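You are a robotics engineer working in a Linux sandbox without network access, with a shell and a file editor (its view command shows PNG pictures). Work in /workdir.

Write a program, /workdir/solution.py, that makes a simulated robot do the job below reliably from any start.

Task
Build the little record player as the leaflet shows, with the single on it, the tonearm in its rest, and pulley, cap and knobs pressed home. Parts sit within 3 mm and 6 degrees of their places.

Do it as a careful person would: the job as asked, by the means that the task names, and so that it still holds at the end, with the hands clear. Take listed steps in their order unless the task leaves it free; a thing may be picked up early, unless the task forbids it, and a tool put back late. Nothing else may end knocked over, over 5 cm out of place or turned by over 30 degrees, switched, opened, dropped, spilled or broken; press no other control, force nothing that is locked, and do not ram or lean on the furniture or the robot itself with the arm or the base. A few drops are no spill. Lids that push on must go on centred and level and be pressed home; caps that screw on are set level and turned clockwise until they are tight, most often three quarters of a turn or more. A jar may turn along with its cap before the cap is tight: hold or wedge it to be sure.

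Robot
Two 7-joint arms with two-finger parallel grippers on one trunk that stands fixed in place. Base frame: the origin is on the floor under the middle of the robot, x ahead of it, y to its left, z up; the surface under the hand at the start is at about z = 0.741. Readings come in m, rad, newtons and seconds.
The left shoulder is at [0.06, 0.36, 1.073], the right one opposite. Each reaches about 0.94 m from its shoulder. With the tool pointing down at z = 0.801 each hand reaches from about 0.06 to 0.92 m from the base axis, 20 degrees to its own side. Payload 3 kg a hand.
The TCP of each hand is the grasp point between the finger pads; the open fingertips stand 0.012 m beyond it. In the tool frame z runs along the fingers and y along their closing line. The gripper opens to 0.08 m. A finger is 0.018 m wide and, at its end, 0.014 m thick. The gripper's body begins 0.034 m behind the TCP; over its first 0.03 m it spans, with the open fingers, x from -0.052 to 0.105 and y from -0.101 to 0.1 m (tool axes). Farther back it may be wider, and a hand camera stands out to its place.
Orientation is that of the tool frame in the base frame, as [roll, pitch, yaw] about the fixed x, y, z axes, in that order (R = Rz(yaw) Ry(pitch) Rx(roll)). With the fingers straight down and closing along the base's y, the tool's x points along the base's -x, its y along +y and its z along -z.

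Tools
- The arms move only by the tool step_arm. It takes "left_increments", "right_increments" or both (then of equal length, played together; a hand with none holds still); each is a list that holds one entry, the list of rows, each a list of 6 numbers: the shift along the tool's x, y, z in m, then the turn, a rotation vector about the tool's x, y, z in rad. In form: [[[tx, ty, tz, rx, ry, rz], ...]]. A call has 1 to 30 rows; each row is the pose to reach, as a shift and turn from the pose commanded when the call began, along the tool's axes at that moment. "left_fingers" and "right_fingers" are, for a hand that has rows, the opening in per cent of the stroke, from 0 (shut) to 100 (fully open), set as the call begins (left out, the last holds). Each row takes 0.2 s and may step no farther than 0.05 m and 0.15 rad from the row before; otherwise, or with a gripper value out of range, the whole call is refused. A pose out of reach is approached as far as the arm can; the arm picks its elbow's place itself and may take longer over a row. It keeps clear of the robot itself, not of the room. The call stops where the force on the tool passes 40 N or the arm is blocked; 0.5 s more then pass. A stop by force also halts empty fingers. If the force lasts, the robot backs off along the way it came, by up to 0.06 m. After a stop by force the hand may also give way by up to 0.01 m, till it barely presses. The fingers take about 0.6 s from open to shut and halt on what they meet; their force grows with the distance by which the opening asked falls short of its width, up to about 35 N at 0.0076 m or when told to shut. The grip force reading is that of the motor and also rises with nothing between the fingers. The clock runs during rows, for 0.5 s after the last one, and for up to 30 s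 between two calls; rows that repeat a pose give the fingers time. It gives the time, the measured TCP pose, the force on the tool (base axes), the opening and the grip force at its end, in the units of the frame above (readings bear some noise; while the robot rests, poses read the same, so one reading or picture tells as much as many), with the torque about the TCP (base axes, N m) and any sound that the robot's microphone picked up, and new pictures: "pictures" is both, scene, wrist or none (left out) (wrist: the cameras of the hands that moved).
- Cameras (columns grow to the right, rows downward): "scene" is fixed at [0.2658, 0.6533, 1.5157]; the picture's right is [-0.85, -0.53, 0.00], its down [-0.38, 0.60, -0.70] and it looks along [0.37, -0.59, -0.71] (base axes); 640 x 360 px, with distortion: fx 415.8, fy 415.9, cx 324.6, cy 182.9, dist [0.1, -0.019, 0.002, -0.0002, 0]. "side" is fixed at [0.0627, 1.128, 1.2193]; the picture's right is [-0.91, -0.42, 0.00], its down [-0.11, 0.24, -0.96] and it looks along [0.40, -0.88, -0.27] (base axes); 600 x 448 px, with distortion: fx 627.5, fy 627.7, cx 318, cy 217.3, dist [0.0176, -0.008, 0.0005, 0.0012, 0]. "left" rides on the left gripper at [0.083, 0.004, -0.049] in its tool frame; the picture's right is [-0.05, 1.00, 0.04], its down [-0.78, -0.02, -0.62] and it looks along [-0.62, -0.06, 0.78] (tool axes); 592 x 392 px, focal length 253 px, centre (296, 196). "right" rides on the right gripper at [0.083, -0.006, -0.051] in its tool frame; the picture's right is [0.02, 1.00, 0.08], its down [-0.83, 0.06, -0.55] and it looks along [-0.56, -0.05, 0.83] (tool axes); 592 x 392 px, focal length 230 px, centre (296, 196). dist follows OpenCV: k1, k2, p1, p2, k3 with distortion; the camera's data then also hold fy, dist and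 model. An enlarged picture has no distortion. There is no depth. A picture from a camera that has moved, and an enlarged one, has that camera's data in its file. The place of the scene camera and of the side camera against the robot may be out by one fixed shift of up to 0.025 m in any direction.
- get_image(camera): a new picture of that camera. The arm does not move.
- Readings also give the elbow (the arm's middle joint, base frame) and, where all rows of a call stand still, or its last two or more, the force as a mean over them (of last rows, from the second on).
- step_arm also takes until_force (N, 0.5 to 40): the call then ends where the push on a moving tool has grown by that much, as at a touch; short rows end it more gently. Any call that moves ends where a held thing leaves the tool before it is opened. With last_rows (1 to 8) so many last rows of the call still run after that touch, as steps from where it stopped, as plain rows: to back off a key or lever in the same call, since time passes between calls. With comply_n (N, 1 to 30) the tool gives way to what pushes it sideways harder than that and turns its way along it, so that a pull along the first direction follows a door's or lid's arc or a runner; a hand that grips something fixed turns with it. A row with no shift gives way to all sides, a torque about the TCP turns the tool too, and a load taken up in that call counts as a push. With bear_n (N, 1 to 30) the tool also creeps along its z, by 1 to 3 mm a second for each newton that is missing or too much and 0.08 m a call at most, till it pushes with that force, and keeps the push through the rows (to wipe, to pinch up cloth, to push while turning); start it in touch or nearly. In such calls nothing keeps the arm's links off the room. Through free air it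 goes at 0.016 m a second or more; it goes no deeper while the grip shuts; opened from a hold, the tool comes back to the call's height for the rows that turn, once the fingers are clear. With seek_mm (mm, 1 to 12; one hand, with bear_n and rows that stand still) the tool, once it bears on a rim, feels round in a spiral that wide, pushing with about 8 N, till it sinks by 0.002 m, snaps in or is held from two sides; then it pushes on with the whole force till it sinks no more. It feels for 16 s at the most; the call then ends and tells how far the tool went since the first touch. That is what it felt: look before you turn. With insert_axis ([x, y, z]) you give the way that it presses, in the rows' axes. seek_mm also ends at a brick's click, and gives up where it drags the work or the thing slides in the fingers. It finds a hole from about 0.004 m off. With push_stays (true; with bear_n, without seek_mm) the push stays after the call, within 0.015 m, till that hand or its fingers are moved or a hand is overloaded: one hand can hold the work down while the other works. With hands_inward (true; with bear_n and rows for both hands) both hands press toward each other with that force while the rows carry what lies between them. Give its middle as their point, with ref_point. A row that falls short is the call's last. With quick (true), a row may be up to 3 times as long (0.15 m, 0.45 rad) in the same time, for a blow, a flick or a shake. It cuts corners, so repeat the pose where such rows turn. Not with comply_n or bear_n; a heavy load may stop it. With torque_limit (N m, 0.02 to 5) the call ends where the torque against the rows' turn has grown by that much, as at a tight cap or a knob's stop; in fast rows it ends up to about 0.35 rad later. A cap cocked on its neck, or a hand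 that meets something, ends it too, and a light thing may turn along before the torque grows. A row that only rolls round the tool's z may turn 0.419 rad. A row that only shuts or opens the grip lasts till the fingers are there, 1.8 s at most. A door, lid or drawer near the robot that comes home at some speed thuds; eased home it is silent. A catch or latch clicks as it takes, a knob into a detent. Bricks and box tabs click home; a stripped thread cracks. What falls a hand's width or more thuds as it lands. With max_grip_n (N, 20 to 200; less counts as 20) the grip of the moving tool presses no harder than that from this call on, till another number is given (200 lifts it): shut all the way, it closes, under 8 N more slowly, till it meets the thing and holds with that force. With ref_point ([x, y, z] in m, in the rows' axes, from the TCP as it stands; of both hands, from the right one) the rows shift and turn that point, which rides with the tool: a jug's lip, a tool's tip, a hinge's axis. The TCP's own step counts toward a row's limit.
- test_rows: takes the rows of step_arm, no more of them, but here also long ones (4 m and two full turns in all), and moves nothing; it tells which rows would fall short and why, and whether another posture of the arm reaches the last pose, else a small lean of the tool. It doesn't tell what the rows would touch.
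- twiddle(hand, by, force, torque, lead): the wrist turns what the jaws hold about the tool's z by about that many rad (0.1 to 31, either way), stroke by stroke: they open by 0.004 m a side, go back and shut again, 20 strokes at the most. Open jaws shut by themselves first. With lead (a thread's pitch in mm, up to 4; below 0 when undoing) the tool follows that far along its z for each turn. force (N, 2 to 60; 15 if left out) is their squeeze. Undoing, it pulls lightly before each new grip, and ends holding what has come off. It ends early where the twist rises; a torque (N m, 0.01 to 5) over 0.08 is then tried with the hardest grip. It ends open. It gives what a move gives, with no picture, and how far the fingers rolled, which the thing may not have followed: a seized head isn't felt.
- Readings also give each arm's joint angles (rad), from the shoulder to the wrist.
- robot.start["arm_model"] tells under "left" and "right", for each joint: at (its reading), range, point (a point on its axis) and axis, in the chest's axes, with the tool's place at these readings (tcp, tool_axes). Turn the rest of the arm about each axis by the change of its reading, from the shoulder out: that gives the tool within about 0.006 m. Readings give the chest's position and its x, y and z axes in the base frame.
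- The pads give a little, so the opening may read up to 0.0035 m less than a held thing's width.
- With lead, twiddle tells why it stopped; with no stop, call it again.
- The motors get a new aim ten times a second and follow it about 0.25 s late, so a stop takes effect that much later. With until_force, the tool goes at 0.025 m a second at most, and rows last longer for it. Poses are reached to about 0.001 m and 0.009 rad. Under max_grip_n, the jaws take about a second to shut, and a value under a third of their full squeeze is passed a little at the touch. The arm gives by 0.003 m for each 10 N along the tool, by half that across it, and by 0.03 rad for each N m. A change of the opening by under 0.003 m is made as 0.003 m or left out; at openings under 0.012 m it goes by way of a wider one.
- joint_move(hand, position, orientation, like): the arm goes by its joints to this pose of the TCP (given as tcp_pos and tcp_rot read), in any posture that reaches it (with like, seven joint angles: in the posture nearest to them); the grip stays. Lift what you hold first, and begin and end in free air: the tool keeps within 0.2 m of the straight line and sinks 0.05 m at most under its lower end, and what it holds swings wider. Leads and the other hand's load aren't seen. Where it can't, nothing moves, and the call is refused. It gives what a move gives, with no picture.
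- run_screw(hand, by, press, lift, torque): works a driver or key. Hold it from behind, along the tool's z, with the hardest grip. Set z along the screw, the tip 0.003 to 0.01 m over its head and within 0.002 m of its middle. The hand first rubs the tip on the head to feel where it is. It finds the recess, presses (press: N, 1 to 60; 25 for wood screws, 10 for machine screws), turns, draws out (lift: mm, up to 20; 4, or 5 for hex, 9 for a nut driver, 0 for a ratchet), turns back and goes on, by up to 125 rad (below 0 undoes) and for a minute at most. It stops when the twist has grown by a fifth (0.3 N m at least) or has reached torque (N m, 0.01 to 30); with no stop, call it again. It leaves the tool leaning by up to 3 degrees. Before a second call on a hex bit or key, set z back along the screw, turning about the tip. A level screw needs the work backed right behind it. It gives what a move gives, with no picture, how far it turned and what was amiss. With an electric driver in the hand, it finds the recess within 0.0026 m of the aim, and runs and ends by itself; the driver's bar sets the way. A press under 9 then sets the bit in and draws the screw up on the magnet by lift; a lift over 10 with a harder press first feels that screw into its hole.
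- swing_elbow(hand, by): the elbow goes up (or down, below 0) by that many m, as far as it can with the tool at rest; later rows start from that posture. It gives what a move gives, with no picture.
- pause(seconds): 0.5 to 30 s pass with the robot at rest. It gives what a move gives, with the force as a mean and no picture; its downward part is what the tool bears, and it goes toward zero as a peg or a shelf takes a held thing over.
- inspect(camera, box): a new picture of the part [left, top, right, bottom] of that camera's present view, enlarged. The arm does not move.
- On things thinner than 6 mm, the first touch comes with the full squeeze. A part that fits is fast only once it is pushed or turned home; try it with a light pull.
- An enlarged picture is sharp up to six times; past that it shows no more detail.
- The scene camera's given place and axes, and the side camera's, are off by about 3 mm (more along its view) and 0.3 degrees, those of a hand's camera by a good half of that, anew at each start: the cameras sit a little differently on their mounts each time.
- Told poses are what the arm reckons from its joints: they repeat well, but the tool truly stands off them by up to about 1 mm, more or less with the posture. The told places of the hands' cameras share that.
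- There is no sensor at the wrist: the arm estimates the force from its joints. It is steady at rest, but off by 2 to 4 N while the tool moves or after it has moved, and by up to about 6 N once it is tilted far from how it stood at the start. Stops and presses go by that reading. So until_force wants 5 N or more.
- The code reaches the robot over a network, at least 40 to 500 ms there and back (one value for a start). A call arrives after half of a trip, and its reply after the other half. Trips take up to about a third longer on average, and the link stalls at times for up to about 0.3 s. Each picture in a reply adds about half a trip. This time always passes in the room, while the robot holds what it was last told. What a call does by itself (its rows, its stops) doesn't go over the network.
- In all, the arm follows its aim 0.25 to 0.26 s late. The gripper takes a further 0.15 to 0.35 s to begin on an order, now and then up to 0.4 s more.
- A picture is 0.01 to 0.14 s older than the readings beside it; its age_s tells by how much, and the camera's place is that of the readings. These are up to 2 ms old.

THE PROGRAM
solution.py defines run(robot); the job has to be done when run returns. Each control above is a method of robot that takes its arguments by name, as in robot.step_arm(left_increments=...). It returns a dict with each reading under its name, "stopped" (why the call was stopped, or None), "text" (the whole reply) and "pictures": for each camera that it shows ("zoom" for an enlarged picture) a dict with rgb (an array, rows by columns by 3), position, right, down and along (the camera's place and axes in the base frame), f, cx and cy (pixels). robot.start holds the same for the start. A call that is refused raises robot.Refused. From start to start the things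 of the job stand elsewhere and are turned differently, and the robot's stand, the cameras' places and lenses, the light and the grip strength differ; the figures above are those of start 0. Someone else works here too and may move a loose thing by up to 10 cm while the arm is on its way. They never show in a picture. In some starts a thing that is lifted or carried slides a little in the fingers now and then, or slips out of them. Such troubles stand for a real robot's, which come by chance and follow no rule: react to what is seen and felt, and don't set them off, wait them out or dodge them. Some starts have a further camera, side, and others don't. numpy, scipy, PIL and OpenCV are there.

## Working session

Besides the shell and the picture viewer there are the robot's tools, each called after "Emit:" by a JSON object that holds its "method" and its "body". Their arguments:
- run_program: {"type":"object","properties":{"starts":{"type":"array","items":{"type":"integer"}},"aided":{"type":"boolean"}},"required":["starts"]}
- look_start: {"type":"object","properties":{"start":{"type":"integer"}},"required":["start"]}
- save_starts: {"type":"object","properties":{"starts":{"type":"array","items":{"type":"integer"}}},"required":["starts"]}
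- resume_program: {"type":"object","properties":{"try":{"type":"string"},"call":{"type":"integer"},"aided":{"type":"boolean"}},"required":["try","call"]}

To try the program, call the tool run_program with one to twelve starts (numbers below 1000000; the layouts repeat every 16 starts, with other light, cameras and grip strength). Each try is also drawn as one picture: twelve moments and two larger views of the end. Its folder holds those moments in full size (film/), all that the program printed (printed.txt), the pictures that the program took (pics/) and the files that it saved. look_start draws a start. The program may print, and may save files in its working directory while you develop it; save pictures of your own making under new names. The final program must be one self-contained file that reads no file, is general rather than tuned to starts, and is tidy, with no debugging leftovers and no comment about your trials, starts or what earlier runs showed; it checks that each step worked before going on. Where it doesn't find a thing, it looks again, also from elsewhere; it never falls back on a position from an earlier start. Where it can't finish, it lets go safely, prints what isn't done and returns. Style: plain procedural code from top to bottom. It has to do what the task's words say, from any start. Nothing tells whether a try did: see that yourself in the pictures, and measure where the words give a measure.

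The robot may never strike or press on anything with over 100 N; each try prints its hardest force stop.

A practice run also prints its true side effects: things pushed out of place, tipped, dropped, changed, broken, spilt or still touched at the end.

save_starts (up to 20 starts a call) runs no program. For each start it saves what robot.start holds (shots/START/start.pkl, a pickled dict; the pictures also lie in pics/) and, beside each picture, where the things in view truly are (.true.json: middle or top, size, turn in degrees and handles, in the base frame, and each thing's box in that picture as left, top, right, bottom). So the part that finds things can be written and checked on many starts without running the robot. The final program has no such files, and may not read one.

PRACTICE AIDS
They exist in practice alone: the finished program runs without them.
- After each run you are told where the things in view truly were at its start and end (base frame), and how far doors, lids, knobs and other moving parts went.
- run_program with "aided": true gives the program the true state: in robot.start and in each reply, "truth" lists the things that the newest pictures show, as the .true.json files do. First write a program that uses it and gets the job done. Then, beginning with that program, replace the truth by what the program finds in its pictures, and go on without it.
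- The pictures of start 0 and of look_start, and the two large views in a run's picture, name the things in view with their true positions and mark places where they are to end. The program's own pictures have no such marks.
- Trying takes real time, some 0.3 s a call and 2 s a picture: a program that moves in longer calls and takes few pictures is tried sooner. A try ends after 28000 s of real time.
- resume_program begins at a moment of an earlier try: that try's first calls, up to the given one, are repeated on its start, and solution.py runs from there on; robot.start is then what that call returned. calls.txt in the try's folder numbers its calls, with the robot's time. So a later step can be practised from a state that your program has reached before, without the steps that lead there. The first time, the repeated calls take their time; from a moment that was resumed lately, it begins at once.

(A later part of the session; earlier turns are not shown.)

Emit:
{"method": "run_program", "body": {"starts": [48,50,51,54,55,56,57,58,59,61,62,63], "aided": true}}

```text
start 48: the program ran to its end; ended at 1126 s after 557 calls; force stops 0; side effects: none; picture: runs/026_start48/film.png
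truly, at the start (base frame, m): record player plinth middle [0.624, -0.043, 0.797], turned -90.0 degrees; idler wheel middle [0.466, 0.268, 0.755], turned 49.0 degrees; white bearing ring middle [0.456, 0.204, 0.754], turned -23.0 degrees; spoked platter middle [0.644, 0.223, 0.758], turned 167.0 degrees; yellow single adaptor middle [0.47, 0.152, 0.757], turned -76.0 degrees; vinyl single middle [0.642, -0.3, 0.785], turned -104.0 degrees; arm pillar middle [0.441, -0.213, 0.765], turned -116.0 degrees; red arm rest middle [0.417, -0.446, 0.76], turned -120.0 degrees; tonearm middle [0.471, -0.009, 0.773], turned -180.0 degrees; brass counterweight middle [0.484, 0.308, 0.757], turned -11.0 degrees; motor pulley middle [0.588, -0.38, 0.757], turned 40.0 degrees; steel pivot cap middle [0.589, -0.223, 0.758], turned -4.0 degrees; cream knob middle [0.423, -0.276, 0.749], turned 144.0 degrees; cream knob middle [0.453, -0.373, 0.758], turned -7.0 degrees; record player project board middle [0.589, -0.029, 0.765], turned -90.0 degrees; record player leaflet middle [0.907, 0.164, 0.878], turned -98.0 degrees
truly, at the end (base frame, m): record player plinth middle [0.624, -0.043, 0.797], turned -90.0 degrees; idler wheel middle [0.691, -0.073, 0.806], turned 49.0 degrees; white bearing ring middle [0.624, -0.006, 0.797], turned -23.0 degrees; spoked platter middle [0.624, -0.006, 0.808], turned 165.0 degrees; yellow single adaptor middle [0.623, -0.006, 0.822], turned -79.0 degrees; vinyl single middle [0.623, -0.006, 0.817], turned -93.0 degrees; arm pillar middle [0.686, -0.142, 0.807], turned -116.0 degrees; red arm rest middle [0.6, -0.142, 0.812], turned -90.0 degrees; tonearm middle [0.632, -0.147, 0.831], turned -90.0 degrees; brass counterweight middle [0.716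, -0.143, 0.837], turned -10.0 degrees; motor pulley middle [0.694, -0.094, 0.806], turned 111.0 degrees; steel pivot cap middle [0.686, -0.142, 0.842], turned 26.0 degrees; cream knob middle [0.542, 0.069, 0.804], turned 114.0 degrees; cream knob middle [0.543, -0.093, 0.804], turned 7.0 degrees
JUDGE all tight
calls 557 pics 194 real 1711 cpu 149
The record player is built.

start 50: the program ran to its end; ended at 1177 s after 600 calls; force stops 0; side effects: none; picture: runs/026_start50/film.png
truly, at the start (base frame, m): record player plinth middle [0.684, 0.013, 0.794], turned -93.0 degrees; idler wheel middle [0.524, 0.276, 0.753], turned -35.0 degrees; white bearing ring middle [0.471, 0.184, 0.75], turned -127.0 degrees; spoked platter middle [0.672, 0.308, 0.756], turned -129.0 degrees; yellow single adaptor middle [0.503, 0.18, 0.755], turned 68.0 degrees; vinyl single middle [0.73, -0.241, 0.782], turned -51.0 degrees; arm pillar middle [0.483, -0.093, 0.753], turned -164.0 degrees; red arm rest middle [0.493, -0.132, 0.758], turned -177.0 degrees; tonearm middle [0.53, 0.025, 0.771], turned -173.0 degrees; brass counterweight middle [0.804, -0.132, 0.755], turned 80.0 degrees; motor pulley middle [0.612, 0.192, 0.755], turned 22.0 degrees; steel pivot cap middle [0.747, -0.335, 0.756], turned 128.0 degrees; cream knob middle [0.529, -0.21, 0.756], turned -38.0 degrees; cream knob middle [0.554, -0.175, 0.756], turned 46.0 degrees; record player project board middle [0.647, 0.019, 0.763], turned -83.0 degrees
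truly, at the end (base frame, m): record player plinth middle [0.685, 0.014, 0.794], turned -93.0 degrees; idler wheel middle [0.749, -0.019, 0.803], turned -38.0 degrees; white bearing ring middle [0.686, 0.051, 0.794], turned 172.0 degrees; spoked platter middle [0.686, 0.051, 0.805], turned -123.0 degrees; yellow single adaptor middle [0.686, 0.05, 0.818], turned 64.0 degrees; vinyl single middle [0.686, 0.05, 0.813], turned -60.0 degrees; arm pillar middle [0.739, -0.087, 0.804], turned -167.0 degrees; red arm rest middle [0.656, -0.082, 0.809], turned -93.0 degrees; tonearm middle [0.688, -0.088, 0.827], turned -93.0 degrees; brass counterweight middle [0.77, -0.089, 0.833], turned 77.0 degrees; motor pulley middle [0.751, -0.04, 0.803], turned 68.0 degrees; steel pivot cap middle [0.739, -0.087, 0.839], turned 139.0 degrees; cream knob middle [0.603, -0.03, 0.8], turned -27.0 degrees; cream knob middle [0.611, 0.129, 0.8], turned -6.0 degrees
JUDGE all tight
calls 600 pics 202 real 1861 cpu 157
The record player is built.

start 51: the program ran to its end; ended at 1075 s after 553 calls; force stops 0; side effects: wj amp nut1 tipped; picture: runs/026_start51/film.png
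truly, at the start (base frame, m): record player plinth middle [0.641, 0.001, 0.802], turned -105.0 degrees; idler wheel middle [0.546, 0.286, 0.758], turned -37.0 degrees; white bearing ring middle [0.722, 0.35, 0.757], turned -9.0 degrees; spoked platter middle [0.716, 0.235, 0.761], turned -87.0 degrees; yellow single adaptor middle [0.536, 0.206, 0.76], turned -128.0 degrees; vinyl single middle [0.637, -0.296, 0.789], turned 102.0 degrees; arm pillar middle [0.595, -0.441, 0.754], turned 172.0 degrees; red arm rest middle [0.456, -0.102, 0.773], turned 109.0 degrees; tonearm middle [0.495, 0.026, 0.777], turned 174.0 degrees; brass counterweight middle [0.443, -0.285, 0.76], turned -72.0 degrees; motor pulley middle [0.585, 0.348, 0.76], turned -152.0 degrees; steel pivot cap middle [0.508, -0.208, 0.761], turned 178.0 degrees; cream knob middle [0.516, -0.167, 0.761], turned 145.0 degrees; cream knob middle [0.43, -0.322, 0.761], turned 136.0 degrees; record player project board middle [0.614, -0.007, 0.769], turned -96.0 degrees; duster middle [0.739, -0.577, 0.759], its own corners [[0.684, -0.55, 0.756], [0.681, -0.632, 0.744], [0.826, -0.52, 0.744], [0.782, -0.443, 0.746]], 32% lying open
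truly, at the end (base frame, m): record player plinth middle [0.641, 0.002, 0.802], turned -105.0 degrees; idler wheel middle [0.701, -0.046, 0.811], turned -37.0 degrees; spoked platter middle [0.651, 0.039, 0.813], turned -90.0 degrees; yellow single adaptor middle [0.651, 0.039, 0.827], turned -135.0 degrees; vinyl single middle [0.651, 0.04, 0.822], turned 91.0 degrees; arm pillar middle [0.677, -0.114, 0.812], turned -106.0 degrees; red arm rest middle [0.591, -0.091, 0.817], turned 75.0 degrees; tonearm middle [0.622, -0.105, 0.836], turned -105.0 degrees; brass counterweight middle [0.707, -0.123, 0.843], turned -44.0 degrees; motor pulley middle [0.698, -0.068, 0.811], turned -172.0 degrees; steel pivot cap middle [0.676, -0.114, 0.849], turned 178.0 degrees; cream knob middle [0.59, 0.136, 0.808], turned 84.0 degrees; cream knob middle [0.547, -0.026, 0.808], turned 151.0 degrees
JUDGE tonearm [0.5 0.3 -2.5] t0 y0.0
calls 553 pics 191 real 2059 cpu 144
The record player is built.

start 54: the program ran to its end; ended at 1168 s after 532 calls; force stops 0; side effects: none; picture: runs/026_start54/film.png
truly, at the start (base frame, m): record player plinth middle [0.615, -0.036, 0.797], turned -80.0 degrees; idler wheel middle [0.47, 0.26, 0.753], turned 120.0 degrees; white bearing ring middle [0.568, 0.136, 0.752], turned -25.0 degrees; spoked platter middle [0.616, 0.292, 0.756], turned 129.0 degrees; yellow single adaptor middle [0.447, 0.119, 0.754], turned 141.0 degrees; vinyl single middle [0.666, -0.34, 0.784], turned 93.0 degrees; arm pillar middle [0.683, -0.217, 0.763], turned -175.0 degrees; red arm rest middle [0.416, -0.131, 0.758], turned -176.0 degrees; tonearm middle [0.461, -0.046, 0.772], turned -175.0 degrees; brass counterweight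 middle [0.466, -0.335, 0.755], turned 85.0 degrees; motor pulley middle [0.485, 0.159, 0.755], turned -167.0 degrees; steel pivot cap middle [0.491, -0.452, 0.756], turned 171.0 degrees; cream knob middle [0.691, -0.428, 0.756], turned -56.0 degrees; cream knob middle [0.607, -0.418, 0.756], turned 34.0 degrees; record player project board middle [0.587, -0.056, 0.763], turned -85.0 degrees
truly, at the end (base frame, m): record player plinth middle [0.616, -0.036, 0.797], turned -80.0 degrees; idler wheel middle [0.691, -0.055, 0.806], turned 115.0 degrees; spoked platter middle [0.609, 0.003, 0.808], turned 129.0 degrees; yellow single adaptor middle [0.609, 0.003, 0.823], turned 135.0 degrees; vinyl single middle [0.609, 0.003, 0.817], turned 86.0 degrees; arm pillar middle [0.697, -0.128, 0.807], turned 180.0 degrees; red arm rest middle [0.608, -0.143, 0.813], turned -81.0 degrees; tonearm middle [0.643, -0.142, 0.832], turned -80.0 degrees; brass counterweight middle [0.73, -0.123, 0.839], turned 79.0 degrees; motor pulley middle [0.698, -0.077, 0.806], turned 72.0 degrees; steel pivot cap middle [0.697, -0.128, 0.845], turned 166.0 degrees; cream knob middle [0.54, -0.102, 0.804], turned -44.0 degrees; cream knob middle [0.511, 0.067, 0.804], turned 28.0 degrees; purple band t-shirt middle [0.718, 0.554, 0.781], its own corners (two of the hem, then the upper outer ends) [[0.587, 0.542, 0.742], [0.723, 0.579, 0.739], [0.626, 0.422, 0.739], [0.633, 0.61, 0.739]], the middle of its top edge [0.848, 0.537, 0.743], 13% lying open; folded purple t-shirt middle [0.532, 0.843, 0.767], turned -84.0 degrees
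JUDGE tonearm [-0.7 -1.1 -2] t0 y0.0
calls 532 pics 186 real 1781 cpu 149
The record player is built.

start 55: the program ran to its end; ended at 1291 s after 566 calls; force stops 0; side effects: none; picture: runs/026_start55/film.png
truly, at the start (base frame, m): record player plinth middle [0.62, 0.08, 0.787], turned -101.0 degrees; idler wheel middle [0.533, 0.351, 0.746], turned 115.0 degrees; white bearing ring middle [0.517, 0.426, 0.745], turned 20.0 degrees; spoked platter middle [0.679, 0.304, 0.749], turned 175.0 degrees; yellow single adaptor middle [0.48, 0.249, 0.747], turned -95.0 degrees; vinyl single middle [0.631, -0.211, 0.775], turned 74.0 degrees; arm pillar middle [0.72, -0.181, 0.755], turned 78.0 degrees; red arm rest middle [0.421, -0.069, 0.751], turned -162.0 degrees; tonearm middle [0.476, 0.084, 0.763], turned 177.0 degrees; brass counterweight middle [0.495, -0.114, 0.748], turned -123.0 degrees; motor pulley middle [0.657, -0.11, 0.748], turned -118.0 degrees; steel pivot cap middle [0.545, 0.399, 0.749], turned -22.0 degrees; cream knob middle [0.564, -0.118, 0.749], turned -78.0 degrees; cream knob middle [0.484, -0.178, 0.749], turned 92.0 degrees; record player project board middle [0.591, 0.059, 0.756], turned -93.0 degrees
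truly, at the end (base frame, m): record player plinth middle [0.621, 0.08, 0.787], turned -101.0 degrees; idler wheel middle [0.68, 0.039, 0.796], turned 119.0 degrees; white bearing ring middle [0.627, 0.117, 0.787], turned 24.0 degrees; spoked platter middle [0.627, 0.117, 0.798], turned 169.0 degrees; yellow single adaptor middle [0.627, 0.117, 0.811], turned -90.0 degrees; vinyl single middle [0.627, 0.117, 0.806], turned 68.0 degrees; arm pillar middle [0.662, -0.027, 0.797], turned 82.0 degrees; red arm rest middle [0.58, -0.011, 0.802], turned -101.0 degrees; tonearm middle [0.61, -0.021, 0.82], turned -101.0 degrees; brass counterweight middle [0.692, -0.033, 0.827], turned -119.0 degrees; motor pulley middle [0.679, 0.018, 0.796], turned 112.0 degrees; steel pivot cap middle [0.662, -0.027, 0.832], turned -18.0 degrees; cream knob middle [0.563, 0.205, 0.793], turned -74.0 degrees; cream knob middle [0.533, 0.048, 0.793], turned 111.0 degrees
JUDGE all tight
calls 566 pics 193 real 1810 cpu 145
The record player is built.

start 56: the program ran to its end; ended at 1088 s after 572 calls; force stops 0; side effects: none; picture: runs/026_start56/film.png
truly, at the start (base frame, m): record player plinth middle [0.589, -0.021, 0.805], turned -101.0 degrees; idler wheel middle [0.681, 0.153, 0.764], turned -10.0 degrees; white bearing ring middle [0.407, 0.113, 0.763], turned -6.0 degrees; spoked platter middle [0.571, 0.284, 0.767], turned 179.0 degrees; yellow single adaptor middle [0.43, 0.149, 0.765], turned -67.0 degrees; vinyl single middle [0.597, -0.297, 0.793], turned 94.0 degrees; arm pillar middle [0.442, -0.196, 0.773], turned -38.0 degrees; red arm rest middle [0.36, -0.179, 0.769], turned 116.0 degrees; tonearm middle [0.426, -0.005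, 0.782], turned -180.0 degrees; brass counterweight middle [0.491, -0.201, 0.766], turned -83.0 degrees; motor pulley middle [0.547, -0.406, 0.766], turned 30.0 degrees; steel pivot cap middle [0.395, -0.388, 0.767], turned 15.0 degrees; cream knob middle [0.662, -0.213, 0.767], turned 129.0 degrees; cream knob middle [0.4, 0.315, 0.767], turned -32.0 degrees; record player project board middle [0.543, -0.024, 0.774], turned -90.0 degrees; record player leaflet middle [0.86, 0.145, 0.883], turned -81.0 degrees
truly, at the end (base frame, m): record player plinth middle [0.589, -0.021, 0.805], turned -102.0 degrees; idler wheel middle [0.649, -0.063, 0.814], turned 8.0 degrees; white bearing ring middle [0.596, 0.016, 0.805], turned -3.0 degrees; spoked platter middle [0.596, 0.015, 0.816], turned -176.0 degrees; yellow single adaptor middle [0.596, 0.015, 0.83], turned -64.0 degrees; vinyl single middle [0.596, 0.015, 0.825], turned 125.0 degrees; arm pillar middle [0.629, -0.13, 0.815], turned -34.0 degrees; red arm rest middle [0.546, -0.113, 0.82], turned 78.0 degrees; tonearm middle [0.577, -0.124, 0.838], turned -101.0 degrees; brass counterweight middle [0.66, -0.136, 0.845], turned -49.0 degrees; motor pulley middle [0.647, -0.085, 0.814], turned -90.0 degrees; steel pivot cap middle [0.629, -0.13, 0.85], turned 18.0 degrees; cream knob middle [0.5, -0.053, 0.812], turned 113.0 degrees; cream knob middle [0.532, 0.105, 0.812], turned -42.0 degrees; purple band t-shirt middle [0.728, 0.556, 0.793], its own corners (two of the hem, then the upper outer ends) [[0.597, 0.558, 0.754], [0.736, 0.581, 0.751], [0.624, 0.435, 0.751], [0.65, 0.621, 0.751]], the middle of its top edge [0.856, 0.526, 0.755], 13% lying open; duster middle [0.706, -0.598, 0.765], its own corners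 [[0.648, -0.577, 0.762], [0.653, -0.659, 0.75], [0.787, -0.533, 0.75], [0.736, -0.461, 0.752]], 32% lying open
JUDGE tonearm [-0.2 1 -2.1] t0 y1.0
calls 572 pics 195 real 1678 cpu 158
The record player is built.

start 57: the program ran to its end; ended at 1232 s after 559 calls; force stops 0; side effects: none; picture: runs/026_start57/film.png
truly, at the start (base frame, m): record player plinth middle [0.638, 0.038, 0.798], turned -95.0 degrees; idler wheel middle [0.494, 0.302, 0.756], turned 17.0 degrees; white bearing ring middle [0.429, 0.215, 0.755], turned 147.0 degrees; spoked platter middle [0.629, 0.303, 0.759], turned -136.0 degrees; yellow single adaptor middle [0.482, 0.164, 0.758], turned 17.0 degrees; vinyl single middle [0.689, -0.246, 0.785], turned 113.0 degrees; arm pillar middle [0.548, -0.353, 0.765], turned 43.0 degrees; red arm rest middle [0.495, -0.255, 0.77], turned -87.0 degrees; tonearm middle [0.485, 0.022, 0.774], turned -173.0 degrees; brass counterweight middle [0.645, -0.396, 0.749], turned 50.0 degrees; motor pulley middle [0.645, 0.196, 0.758], turned -148.0 degrees; steel pivot cap middle [0.482, -0.327, 0.75], turned 66.0 degrees; cream knob middle [0.482, -0.116, 0.759], turned 95.0 degrees; cream knob middle [0.596, -0.212, 0.759], turned -126.0 degrees; record player project board middle [0.604, 0.017, 0.766], turned -83.0 degrees; record player leaflet middle [0.921, 0.161, 0.88], turned -96.0 degrees
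truly, at the end (base frame, m): record player plinth middle [0.638, 0.037, 0.798], turned -95.0 degrees; idler wheel middle [0.702, 0.002, 0.807], turned 11.0 degrees; white bearing ring middle [0.642, 0.075, 0.797], turned 141.0 degrees; spoked platter middle [0.642, 0.074, 0.808], turned -141.0 degrees; yellow single adaptor middle [0.642, 0.074, 0.822], turned 14.0 degrees; vinyl single middle [0.641, 0.074, 0.817], turned 149.0 degrees; arm pillar middle [0.689, -0.066, 0.807], turned 37.0 degrees; red arm rest middle [0.606, -0.058, 0.812], turned -95.0 degrees; tonearm middle [0.638, -0.066, 0.831], turned -96.0 degrees; brass counterweight middle [0.721, -0.069, 0.837], turned 74.0 degrees; motor pulley middle [0.703, -0.02, 0.806], turned 106.0 degrees; steel pivot cap middle [0.69, -0.066, 0.842], turned 65.0 degrees; cream knob middle [0.569, 0.157, 0.804], turned 89.0 degrees; cream knob middle [0.554, -0.004, 0.804], turned -116.0 degrees; purple band t-shirt middle [0.717, 0.629, 0.786], its own corners (two of the hem, then the upper outer ends) [[0.587, 0.614, 0.747], [0.722, 0.655, 0.744], [0.63, 0.496, 0.743], [0.631, 0.684, 0.743]], the middle of its top edge [0.848, 0.616, 0.747], 13% lying open
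JUDGE all tight
calls 559 pics 194 real 1827 cpu 152
The record player is built.

start 58: the program ran to its end; ended at 1189 s after 561 calls; force stops 1, the hardest at 54 N; side effects: none; picture: runs/026_start58/film.png
truly, at the start (base frame, m): record player plinth middle [0.538, -0.177, 0.796], turned -108.0 degrees; idler wheel middle [0.387, 0.218, 0.753], turned 64.0 degrees; white bearing ring middle [0.406, 0.071, 0.753], turned 14.0 degrees; spoked platter middle [0.539, 0.101, 0.757], turned 90.0 degrees; yellow single adaptor middle [0.429, 0.012, 0.756], turned 95.0 degrees; vinyl single middle [0.536, -0.434, 0.783], turned -94.0 degrees; arm pillar middle [0.376, -0.519, 0.764], turned -162.0 degrees; red arm rest middle [0.317, -0.334, 0.759], turned -134.0 degrees; tonearm middle [0.394, -0.128, 0.772], turned 174.0 degrees; brass counterweight middle [0.416, -0.565, 0.747], turned 22.0 degrees; motor pulley middle [0.44, 0.218, 0.756], turned 30.0 degrees; steel pivot cap middle [0.622, -0.405, 0.757], turned -57.0 degrees; cream knob middle [0.44, -0.436, 0.757], turned 114.0 degrees; cream knob middle [0.472, -0.551, 0.752], turned -44.0 degrees; record player project board middle [0.509, -0.159, 0.764], turned -96.0 degrees
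truly, at the end (base frame, m): record player plinth middle [0.539, -0.176, 0.796], turned -108.0 degrees; idler wheel middle [0.593, -0.225, 0.805], turned -34.0 degrees; white bearing ring middle [0.55, -0.141, 0.796], turned 10.0 degrees; spoked platter middle [0.55, -0.141, 0.807], turned 87.0 degrees; yellow single adaptor middle [0.551, -0.141, 0.82], turned 93.0 degrees; vinyl single middle [0.551, -0.141, 0.815], turned -64.0 degrees; arm pillar middle [0.566, -0.289, 0.806], turned -165.0 degrees; red arm rest middle [0.486, -0.262, 0.811], turned -108.0 degrees; tonearm middle [0.515, -0.277, 0.829], turned -109.0 degrees; brass counterweight middle [0.595, -0.299, 0.836], turned 49.0 degrees; motor pulley middle [0.589, -0.247, 0.805], turned -23.0 degrees; steel pivot cap middle [0.565, -0.289, 0.841], turned -60.0 degrees; cream knob middle [0.498, -0.045, 0.802], turned 111.0 degrees; cream knob middle [0.447, -0.197, 0.802], turned -68.0 degrees; folded purple t-shirt middle [0.623, 0.734, 0.77], turned -94.0 degrees; folded purple t-shirt middle [0.628, 0.727, 0.749], turned -97.0 degrees
JUDGE tonearm [0.1 -0.3 -2] t0 y-1.0
calls 561 pics 196 real 1808 cpu 163
The record player is built.

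start 59: the program ran to its end; ended at 1082 s after 551 calls; force stops 0; side effects: none; picture: runs/026_start59/film.png
truly, at the start (base frame, m): record player plinth middle [0.655, -0.022, 0.791], turned -93.0 degrees; idler wheel middle [0.477, 0.074, 0.747], turned 57.0 degrees; white bearing ring middle [0.477, 0.123, 0.746], turned 20.0 degrees; spoked platter middle [0.665, 0.296, 0.75], turned 88.0 degrees; yellow single adaptor middle [0.533, 0.167, 0.748], turned -82.0 degrees; vinyl single middle [0.678, -0.304, 0.777], turned 87.0 degrees; arm pillar middle [0.482, -0.115, 0.757], turned 68.0 degrees; red arm rest middle [0.448, -0.283, 0.752], turned -158.0 degrees; tonearm middle [0.511, 0.019, 0.764], turned -13.0 degrees; brass counterweight middle [0.573, -0.238, 0.749], turned -139.0 degrees; motor pulley middle [0.495, 0.268, 0.749], turned -39.0 degrees; steel pivot cap middle [0.522, -0.309, 0.75], turned 55.0 degrees; cream knob middle [0.475, -0.176, 0.75], turned -30.0 degrees; cream knob middle [0.77, -0.219, 0.75], turned 139.0 degrees; record player project board middle [0.629, -0.019, 0.757], turned -91.0 degrees; record player leaflet middle [0.947, 0.167, 0.866], turned -95.0 degrees
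truly, at the end (base frame, m): record player plinth middle [0.654, -0.022, 0.791], turned -93.0 degrees; idler wheel middle [0.723, -0.056, 0.8], turned 144.0 degrees; white bearing ring middle [0.657, 0.018, 0.79], turned 18.0 degrees; spoked platter middle [0.657, 0.018, 0.802], turned 87.0 degrees; yellow single adaptor middle [0.657, 0.018, 0.816], turned -85.0 degrees; vinyl single middle [0.656, 0.018, 0.811], turned 100.0 degrees; arm pillar middle [0.714, -0.129, 0.801], turned 67.0 degrees; red arm rest middle [0.624, -0.124, 0.806], turned -93.0 degrees; tonearm middle [0.658, -0.131, 0.825], turned -93.0 degrees; brass counterweight middle [0.746, -0.131, 0.832], turned -141.0 degrees; motor pulley middle [0.725, -0.079, 0.8], turned 118.0 degrees; steel pivot cap middle [0.713, -0.128, 0.838], turned 50.0 degrees; cream knob middle [0.576, 0.101, 0.797], turned -33.0 degrees; cream knob middle [0.567, -0.069, 0.797], turned 136.0 degrees
JUDGE tonearm [-0.5 0.5 -2.5] t0 y0.0
calls 551 pics 190 real 1720 cpu 153
The record player is built.

start 61: the program ran to its end; ended at 1184 s after 597 calls; force stops 0; side effects: none; picture: runs/026_start61/film.png
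truly, at the start (base frame, m): record player plinth middle [0.737, 0.017, 0.802], turned -88.0 degrees; idler wheel middle [0.66, 0.233, 0.757], turned 91.0 degrees; white bearing ring middle [0.556, 0.245, 0.756], turned 47.0 degrees; spoked platter middle [0.775, 0.329, 0.76], turned 79.0 degrees; yellow single adaptor middle [0.551, 0.157, 0.759], turned -16.0 degrees; vinyl single middle [0.75, -0.3, 0.788], turned -109.0 degrees; arm pillar middle [0.656, -0.191, 0.767], turned 89.0 degrees; red arm rest middle [0.531, -0.046, 0.772], turned 34.0 degrees; tonearm middle [0.564, 0.006, 0.776], turned -178.0 degrees; brass counterweight middle [0.65, -0.299, 0.759], turned -75.0 degrees; motor pulley middle [0.643, 0.287, 0.759], turned -138.0 degrees; steel pivot cap middle [0.546, -0.232, 0.76], turned -147.0 degrees; cream knob middle [0.84, -0.242, 0.76], turned -69.0 degrees; cream knob middle [0.69, -0.375, 0.76], turned 71.0 degrees
truly, at the end (base frame, m): record player plinth middle [0.737, 0.017, 0.802], turned -88.0 degrees; idler wheel middle [0.81, -0.012, 0.811], turned 93.0 degrees; white bearing ring middle [0.736, 0.057, 0.801], turned 49.0 degrees; spoked platter middle [0.736, 0.057, 0.813], turned 77.0 degrees; yellow single adaptor middle [0.736, 0.057, 0.828], turned -10.0 degrees; vinyl single middle [0.735, 0.056, 0.822], turned -121.0 degrees; arm pillar middle [0.806, -0.085, 0.812], turned 93.0 degrees; red arm rest middle [0.715, -0.089, 0.817], turned 92.0 degrees; tonearm middle [0.75, -0.092, 0.837], turned -88.0 degrees; brass counterweight middle [0.839, -0.084, 0.844], turned 38.0 degrees; motor pulley middle [0.813, -0.034, 0.811], turned -109.0 degrees; steel pivot cap middle [0.806, -0.085, 0.85], turned -145.0 degrees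; cream knob middle [0.647, 0.134, 0.808], turned -61.0 degrees; cream knob middle [0.653, -0.038, 0.808], turned 89.0 degrees
JUDGE all tight
calls 597 pics 200 real 1961 cpu 194
The record player is built.

start 62: the program ran to its end; ended at 1229 s after 632 calls; force stops 0; side effects: none; picture: runs/026_start62/film.png
truly, at the start (base frame, m): record player plinth middle [0.554, 0.066, 0.786], turned -80.0 degrees; idler wheel middle [0.357, 0.309, 0.745], turned -89.0 degrees; white bearing ring middle [0.593, 0.307, 0.744], turned 142.0 degrees; spoked platter middle [0.543, 0.426, 0.747], turned -56.0 degrees; yellow single adaptor middle [0.421, 0.212, 0.746], turned -175.0 degrees; vinyl single middle [0.587, -0.218, 0.774], turned -61.0 degrees; arm pillar middle [0.484, -0.314, 0.754], turned 5.0 degrees; red arm rest middle [0.345, 0.03, 0.749], turned 36.0 degrees; tonearm middle [0.403, 0.078, 0.761], turned -6.0 degrees; brass counterweight middle [0.674, -0.199, 0.746], turned -163.0 degrees; motor pulley middle [0.446, 0.289, 0.746], turned 52.0 degrees; steel pivot cap middle [0.393, -0.231, 0.747], turned 109.0 degrees; cream knob middle [0.396, -0.35, 0.743], turned 102.0 degrees; cream knob middle [0.45, -0.359, 0.738], turned -51.0 degrees; record player project board middle [0.518, 0.052, 0.754], turned -86.0 degrees; record player leaflet middle [0.802, 0.186, 0.868], turned -83.0 degrees
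truly, at the end (base frame, m): record player plinth middle [0.555, 0.068, 0.786], turned -80.0 degrees; idler wheel middle [0.626, 0.051, 0.795], turned -78.0 degrees; white bearing ring middle [0.548, 0.104, 0.786], turned 137.0 degrees; spoked platter middle [0.548, 0.104, 0.797], turned -65.0 degrees; yellow single adaptor middle [0.548, 0.105, 0.811], turned 177.0 degrees; vinyl single middle [0.548, 0.105, 0.805], turned -74.0 degrees; arm pillar middle [0.633, -0.019, 0.796], turned -8.0 degrees; red arm rest middle [0.549, -0.034, 0.801], turned 100.0 degrees; tonearm middle [0.582, -0.032, 0.819], turned -80.0 degrees; brass counterweight middle [0.663, -0.013, 0.826], turned -168.0 degrees; motor pulley middle [0.632, 0.03, 0.795], turned 55.0 degrees; steel pivot cap middle [0.632, -0.018, 0.831], turned 105.0 degrees; cream knob middle [0.456, 0.164, 0.792], turned 155.0 degrees; cream knob middle [0.484, 0.005, 0.792], turned -54.0 degrees; purple band t-shirt middle [0.665, 0.658, 0.774], its own corners (two of the hem, then the upper outer ends) [[0.534, 0.65, 0.735], [0.671, 0.683, 0.732], [0.57, 0.529, 0.732], [0.582, 0.717, 0.732]], the middle of its top edge [0.795, 0.638, 0.736], 13% lying open
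JUDGE tonearm [-0.2 0.5 -2] t0 y0.0
calls 632 pics 221 real 1811 cpu 185
The record player is built.

start 63: the program ran to its end; ended at 1384 s after 625 calls; force stops 0; side effects: none; picture: runs/026_start63/film.png
truly, at the start (base frame, m): record player plinth middle [0.737, 0.064, 0.795], turned -101.0 degrees; idler wheel middle [0.571, 0.371, 0.751], turned -36.0 degrees; white bearing ring middle [0.546, 0.288, 0.75], turned -41.0 degrees; spoked platter middle [0.701, 0.367, 0.754], turned 112.0 degrees; yellow single adaptor middle [0.566, 0.205, 0.752], turned 10.0 degrees; vinyl single middle [0.774, -0.232, 0.781], turned 71.0 degrees; arm pillar middle [0.549, -0.311, 0.751], turned 28.0 degrees; red arm rest middle [0.574, -0.227, 0.766], turned 69.0 degrees; tonearm middle [0.583, 0.084, 0.769], turned -12.0 degrees; brass counterweight middle [0.556, -0.111, 0.753], turned 70.0 degrees; motor pulley middle [0.535, 0.135, 0.752], turned 83.0 degrees; steel pivot cap middle [0.656, -0.16, 0.754], turned -55.0 degrees; cream knob middle [0.643, -0.236, 0.754], turned -52.0 degrees; cream knob middle [0.698, -0.134, 0.754], turned 134.0 degrees; record player project board middle [0.699, 0.05, 0.761], turned -86.0 degrees
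truly, at the end (base frame, m): record player plinth middle [0.737, 0.064, 0.795], turned -101.0 degrees; idler wheel middle [0.801, 0.019, 0.804], turned -77.0 degrees; white bearing ring middle [0.745, 0.103, 0.794], turned -37.0 degrees; spoked platter middle [0.745, 0.103, 0.806], turned 108.0 degrees; yellow single adaptor middle [0.745, 0.103, 0.821], turned 15.0 degrees; vinyl single middle [0.745, 0.103, 0.815], turned 156.0 degrees; arm pillar middle [0.78, -0.051, 0.805], turned 31.0 degrees; red arm rest middle [0.692, -0.033, 0.81], turned 79.0 degrees; tonearm middle [0.725, -0.045, 0.83], turned -101.0 degrees; brass counterweight middle [0.813, -0.057, 0.837], turned 74.0 degrees; motor pulley middle [0.799, -0.003, 0.804], turned 142.0 degrees; steel pivot cap middle [0.78, -0.051, 0.842], turned -52.0 degrees; cream knob middle [0.643, 0.03, 0.801], turned -33.0 degrees; cream knob middle [0.677, 0.198, 0.801], turned 33.0 degrees
JUDGE all tight
calls 625 pics 215 real 2240 cpu 303
The record player is built.
```

```bash
cd /workdir && ls && ls dev && wc -l src/*.py && python dev/ev.py 026 | cut -c1-200 | head -120
```

```text
dev
pics
runs
shots
solution.py
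src
src_bak_twohand
start0
view
ba0.py
base0.py
build.py
data.py
ed.py
ev.py
hooks.py
lg.sh
m0.py
meas1.py
meas2.py
meas3.py
met.py
mont.py
off.py
pads.py
par.sh
rep.py
res.py
short.py
t_ag.py
t_arm.py
t_big.py
t_blob.py
t_cal.py
t_cap.py
t_choose.py
t_col.py
t_flip.py
t_id.py
t_map.py
t_nogrip.py
t_patch.py
t_pins.py
t_plan.py
t_prise.py
t_small.py
t_wide.py
tr.sh
ts.sh
v0.py
x_at.py
x_drop.py
x_dropn.py
x_err.py
x_hold.py
x_prise.py
x_single.py
  227 src/10_shapes.py
   46 src/20_map.py
  191 src/30_vision.py
  203 src/40_arms.py
   86 src/50_camera.py
  377 src/60_find.py
  225 src/70_plan.py
  171 src/80_handle.py
   63 src/85_single.py
  118 src/90_job.py
 1707 total
* start48 #557 snaps 4 adap3 sing3 | cal2.37; #47 SEARCH  6 0 ['ring',; first#136; #167 held pulley 0.82 [-2.2 -1.2 2.2] [1 2 2] TE[1.3 -0.2 -0.9]; #169 held pulley 0.85 [1.2 0.8 -1.1] [-1 -2 -2] TE[0
* start50 #600 snaps 4 pull5 sing4 weig3 | cal3.48; #47 SEARCH  6 0 ['ring',; first#144; #154 held ring 0.77 [1.2 -0.0 -0.6] [0 0 0] TE[-1.8 1.3 0.4]; #189 pre pulley 0.874 [2.15 0.02 0.12]; #194 held
* start51 #553 snaps 4 sing3 pill3 | cal1.42; #46 SEARCH  6 0 ['ring',; first#135; #223 MET idler at 11.2 rise; #225 STOP it sank and bears again, or is held from; #225 SEEK idler [-0.32 0.51 0; #273 
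* start54 #532 snaps 4 sing3 | cal1.65; #46 SEARCH  6 0 ['ring',; first#139; #194 MET pulley at 9.47 rise; #230 MET idler at 11 rise 12; #232 STOP it sank and bears again, or is held from; #232 SEEK i
* start55 #566 snaps 4 pull5 sing3 | cal1.55; #52 SEARCH  6 0 ['ring',; #121 UNTANGLE  left [1.979,; first#144; #197 held pulley 0.63 [0.6 0.1 0.1] [0 0 0] TE[-1.8 -1.3 0.8]; #407 held tonearm 0.70 [0
* start56 #572 snaps 4 pull5 sing3 | cal3.18; #46 SEARCH  6 0 ['ring',; first#135; #163 SEARCH ring 1 0 ['pulley'; #239 UNTANGLE pulley left [1.576,; #259 MET idler at 10.8 rise; #261 STOP it sank and
* start57 #559 snaps 4 sing3 | cal0.938; #46 SEARCH  6 0 ['ring',; first#135; #184 held pulley 0.64 [-0.7 -0.4 0.8] [-1 1 -3] TE[0.9 0.8 -0.1]; #187 held pulley 0.80 [-0.0 -0.3 -0.4] [1 -1 3] TE[0.3 0
* start58 #561 snaps 4 sing3 | cal1.17; #46 SEARCH  6 0 ['ring',; first#149; #183 held pulley 0.64 [-0.3 -0.7 -0.0] [2 -5 6] TE[-0.1 0.3 -1.2]; #185 held pulley 0.67 [-3.7 0.5 1.9] [-2 0 -6] TE[-3.4 2
* start59 #551 snaps 4 sing4 | cal1.58; #47 SEARCH  6 0 ['ring',; first#142; #174 held pulley 0.66 [0.7 -0.3 -0.4] [0 0 0] TE[-0.7 -2.2 -0.3]; #177 held pulley 0.90 [-1.6 0.2 0.6] [0 0 0] TE[0.0 0.0 0
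* start61 #597 snaps 4 pull5 sing3 pill3 weig3 | cal2.67; #39 SEARCH  6 0 ['ring',; first#128; #176 held pulley 0.80 [-1.4 2.0 1.9] [0 4 -6] TE[0.1 -1.6 -1.1]; #178 held pulley 0.86 [0.5 -0.1 -0.1] [0
* start62 #632 snaps 4 pull5 sing3 | cal1.38; #46 SEARCH  6 0 ['ring',; #153 SEARCH  6 1 ['weight'; #182 UNTANGLE  left [1.429,; first#208; #280 MET pulley at 9.22 rise; #319 MET idler at 10.5 rise; #
* start63 #625 snaps 4 pull5 sing3 | cal1.19; #41 SEARCH  6 0 ['ring',; #152 SEARCH  6 1 ['tonearm; first#188; #239 held pulley 0.90 [0.4 0.3 0.2] [-1 2 -1] TE[0.6 0.1 -1.2]; #299 MET idler at 10.8 ri
```

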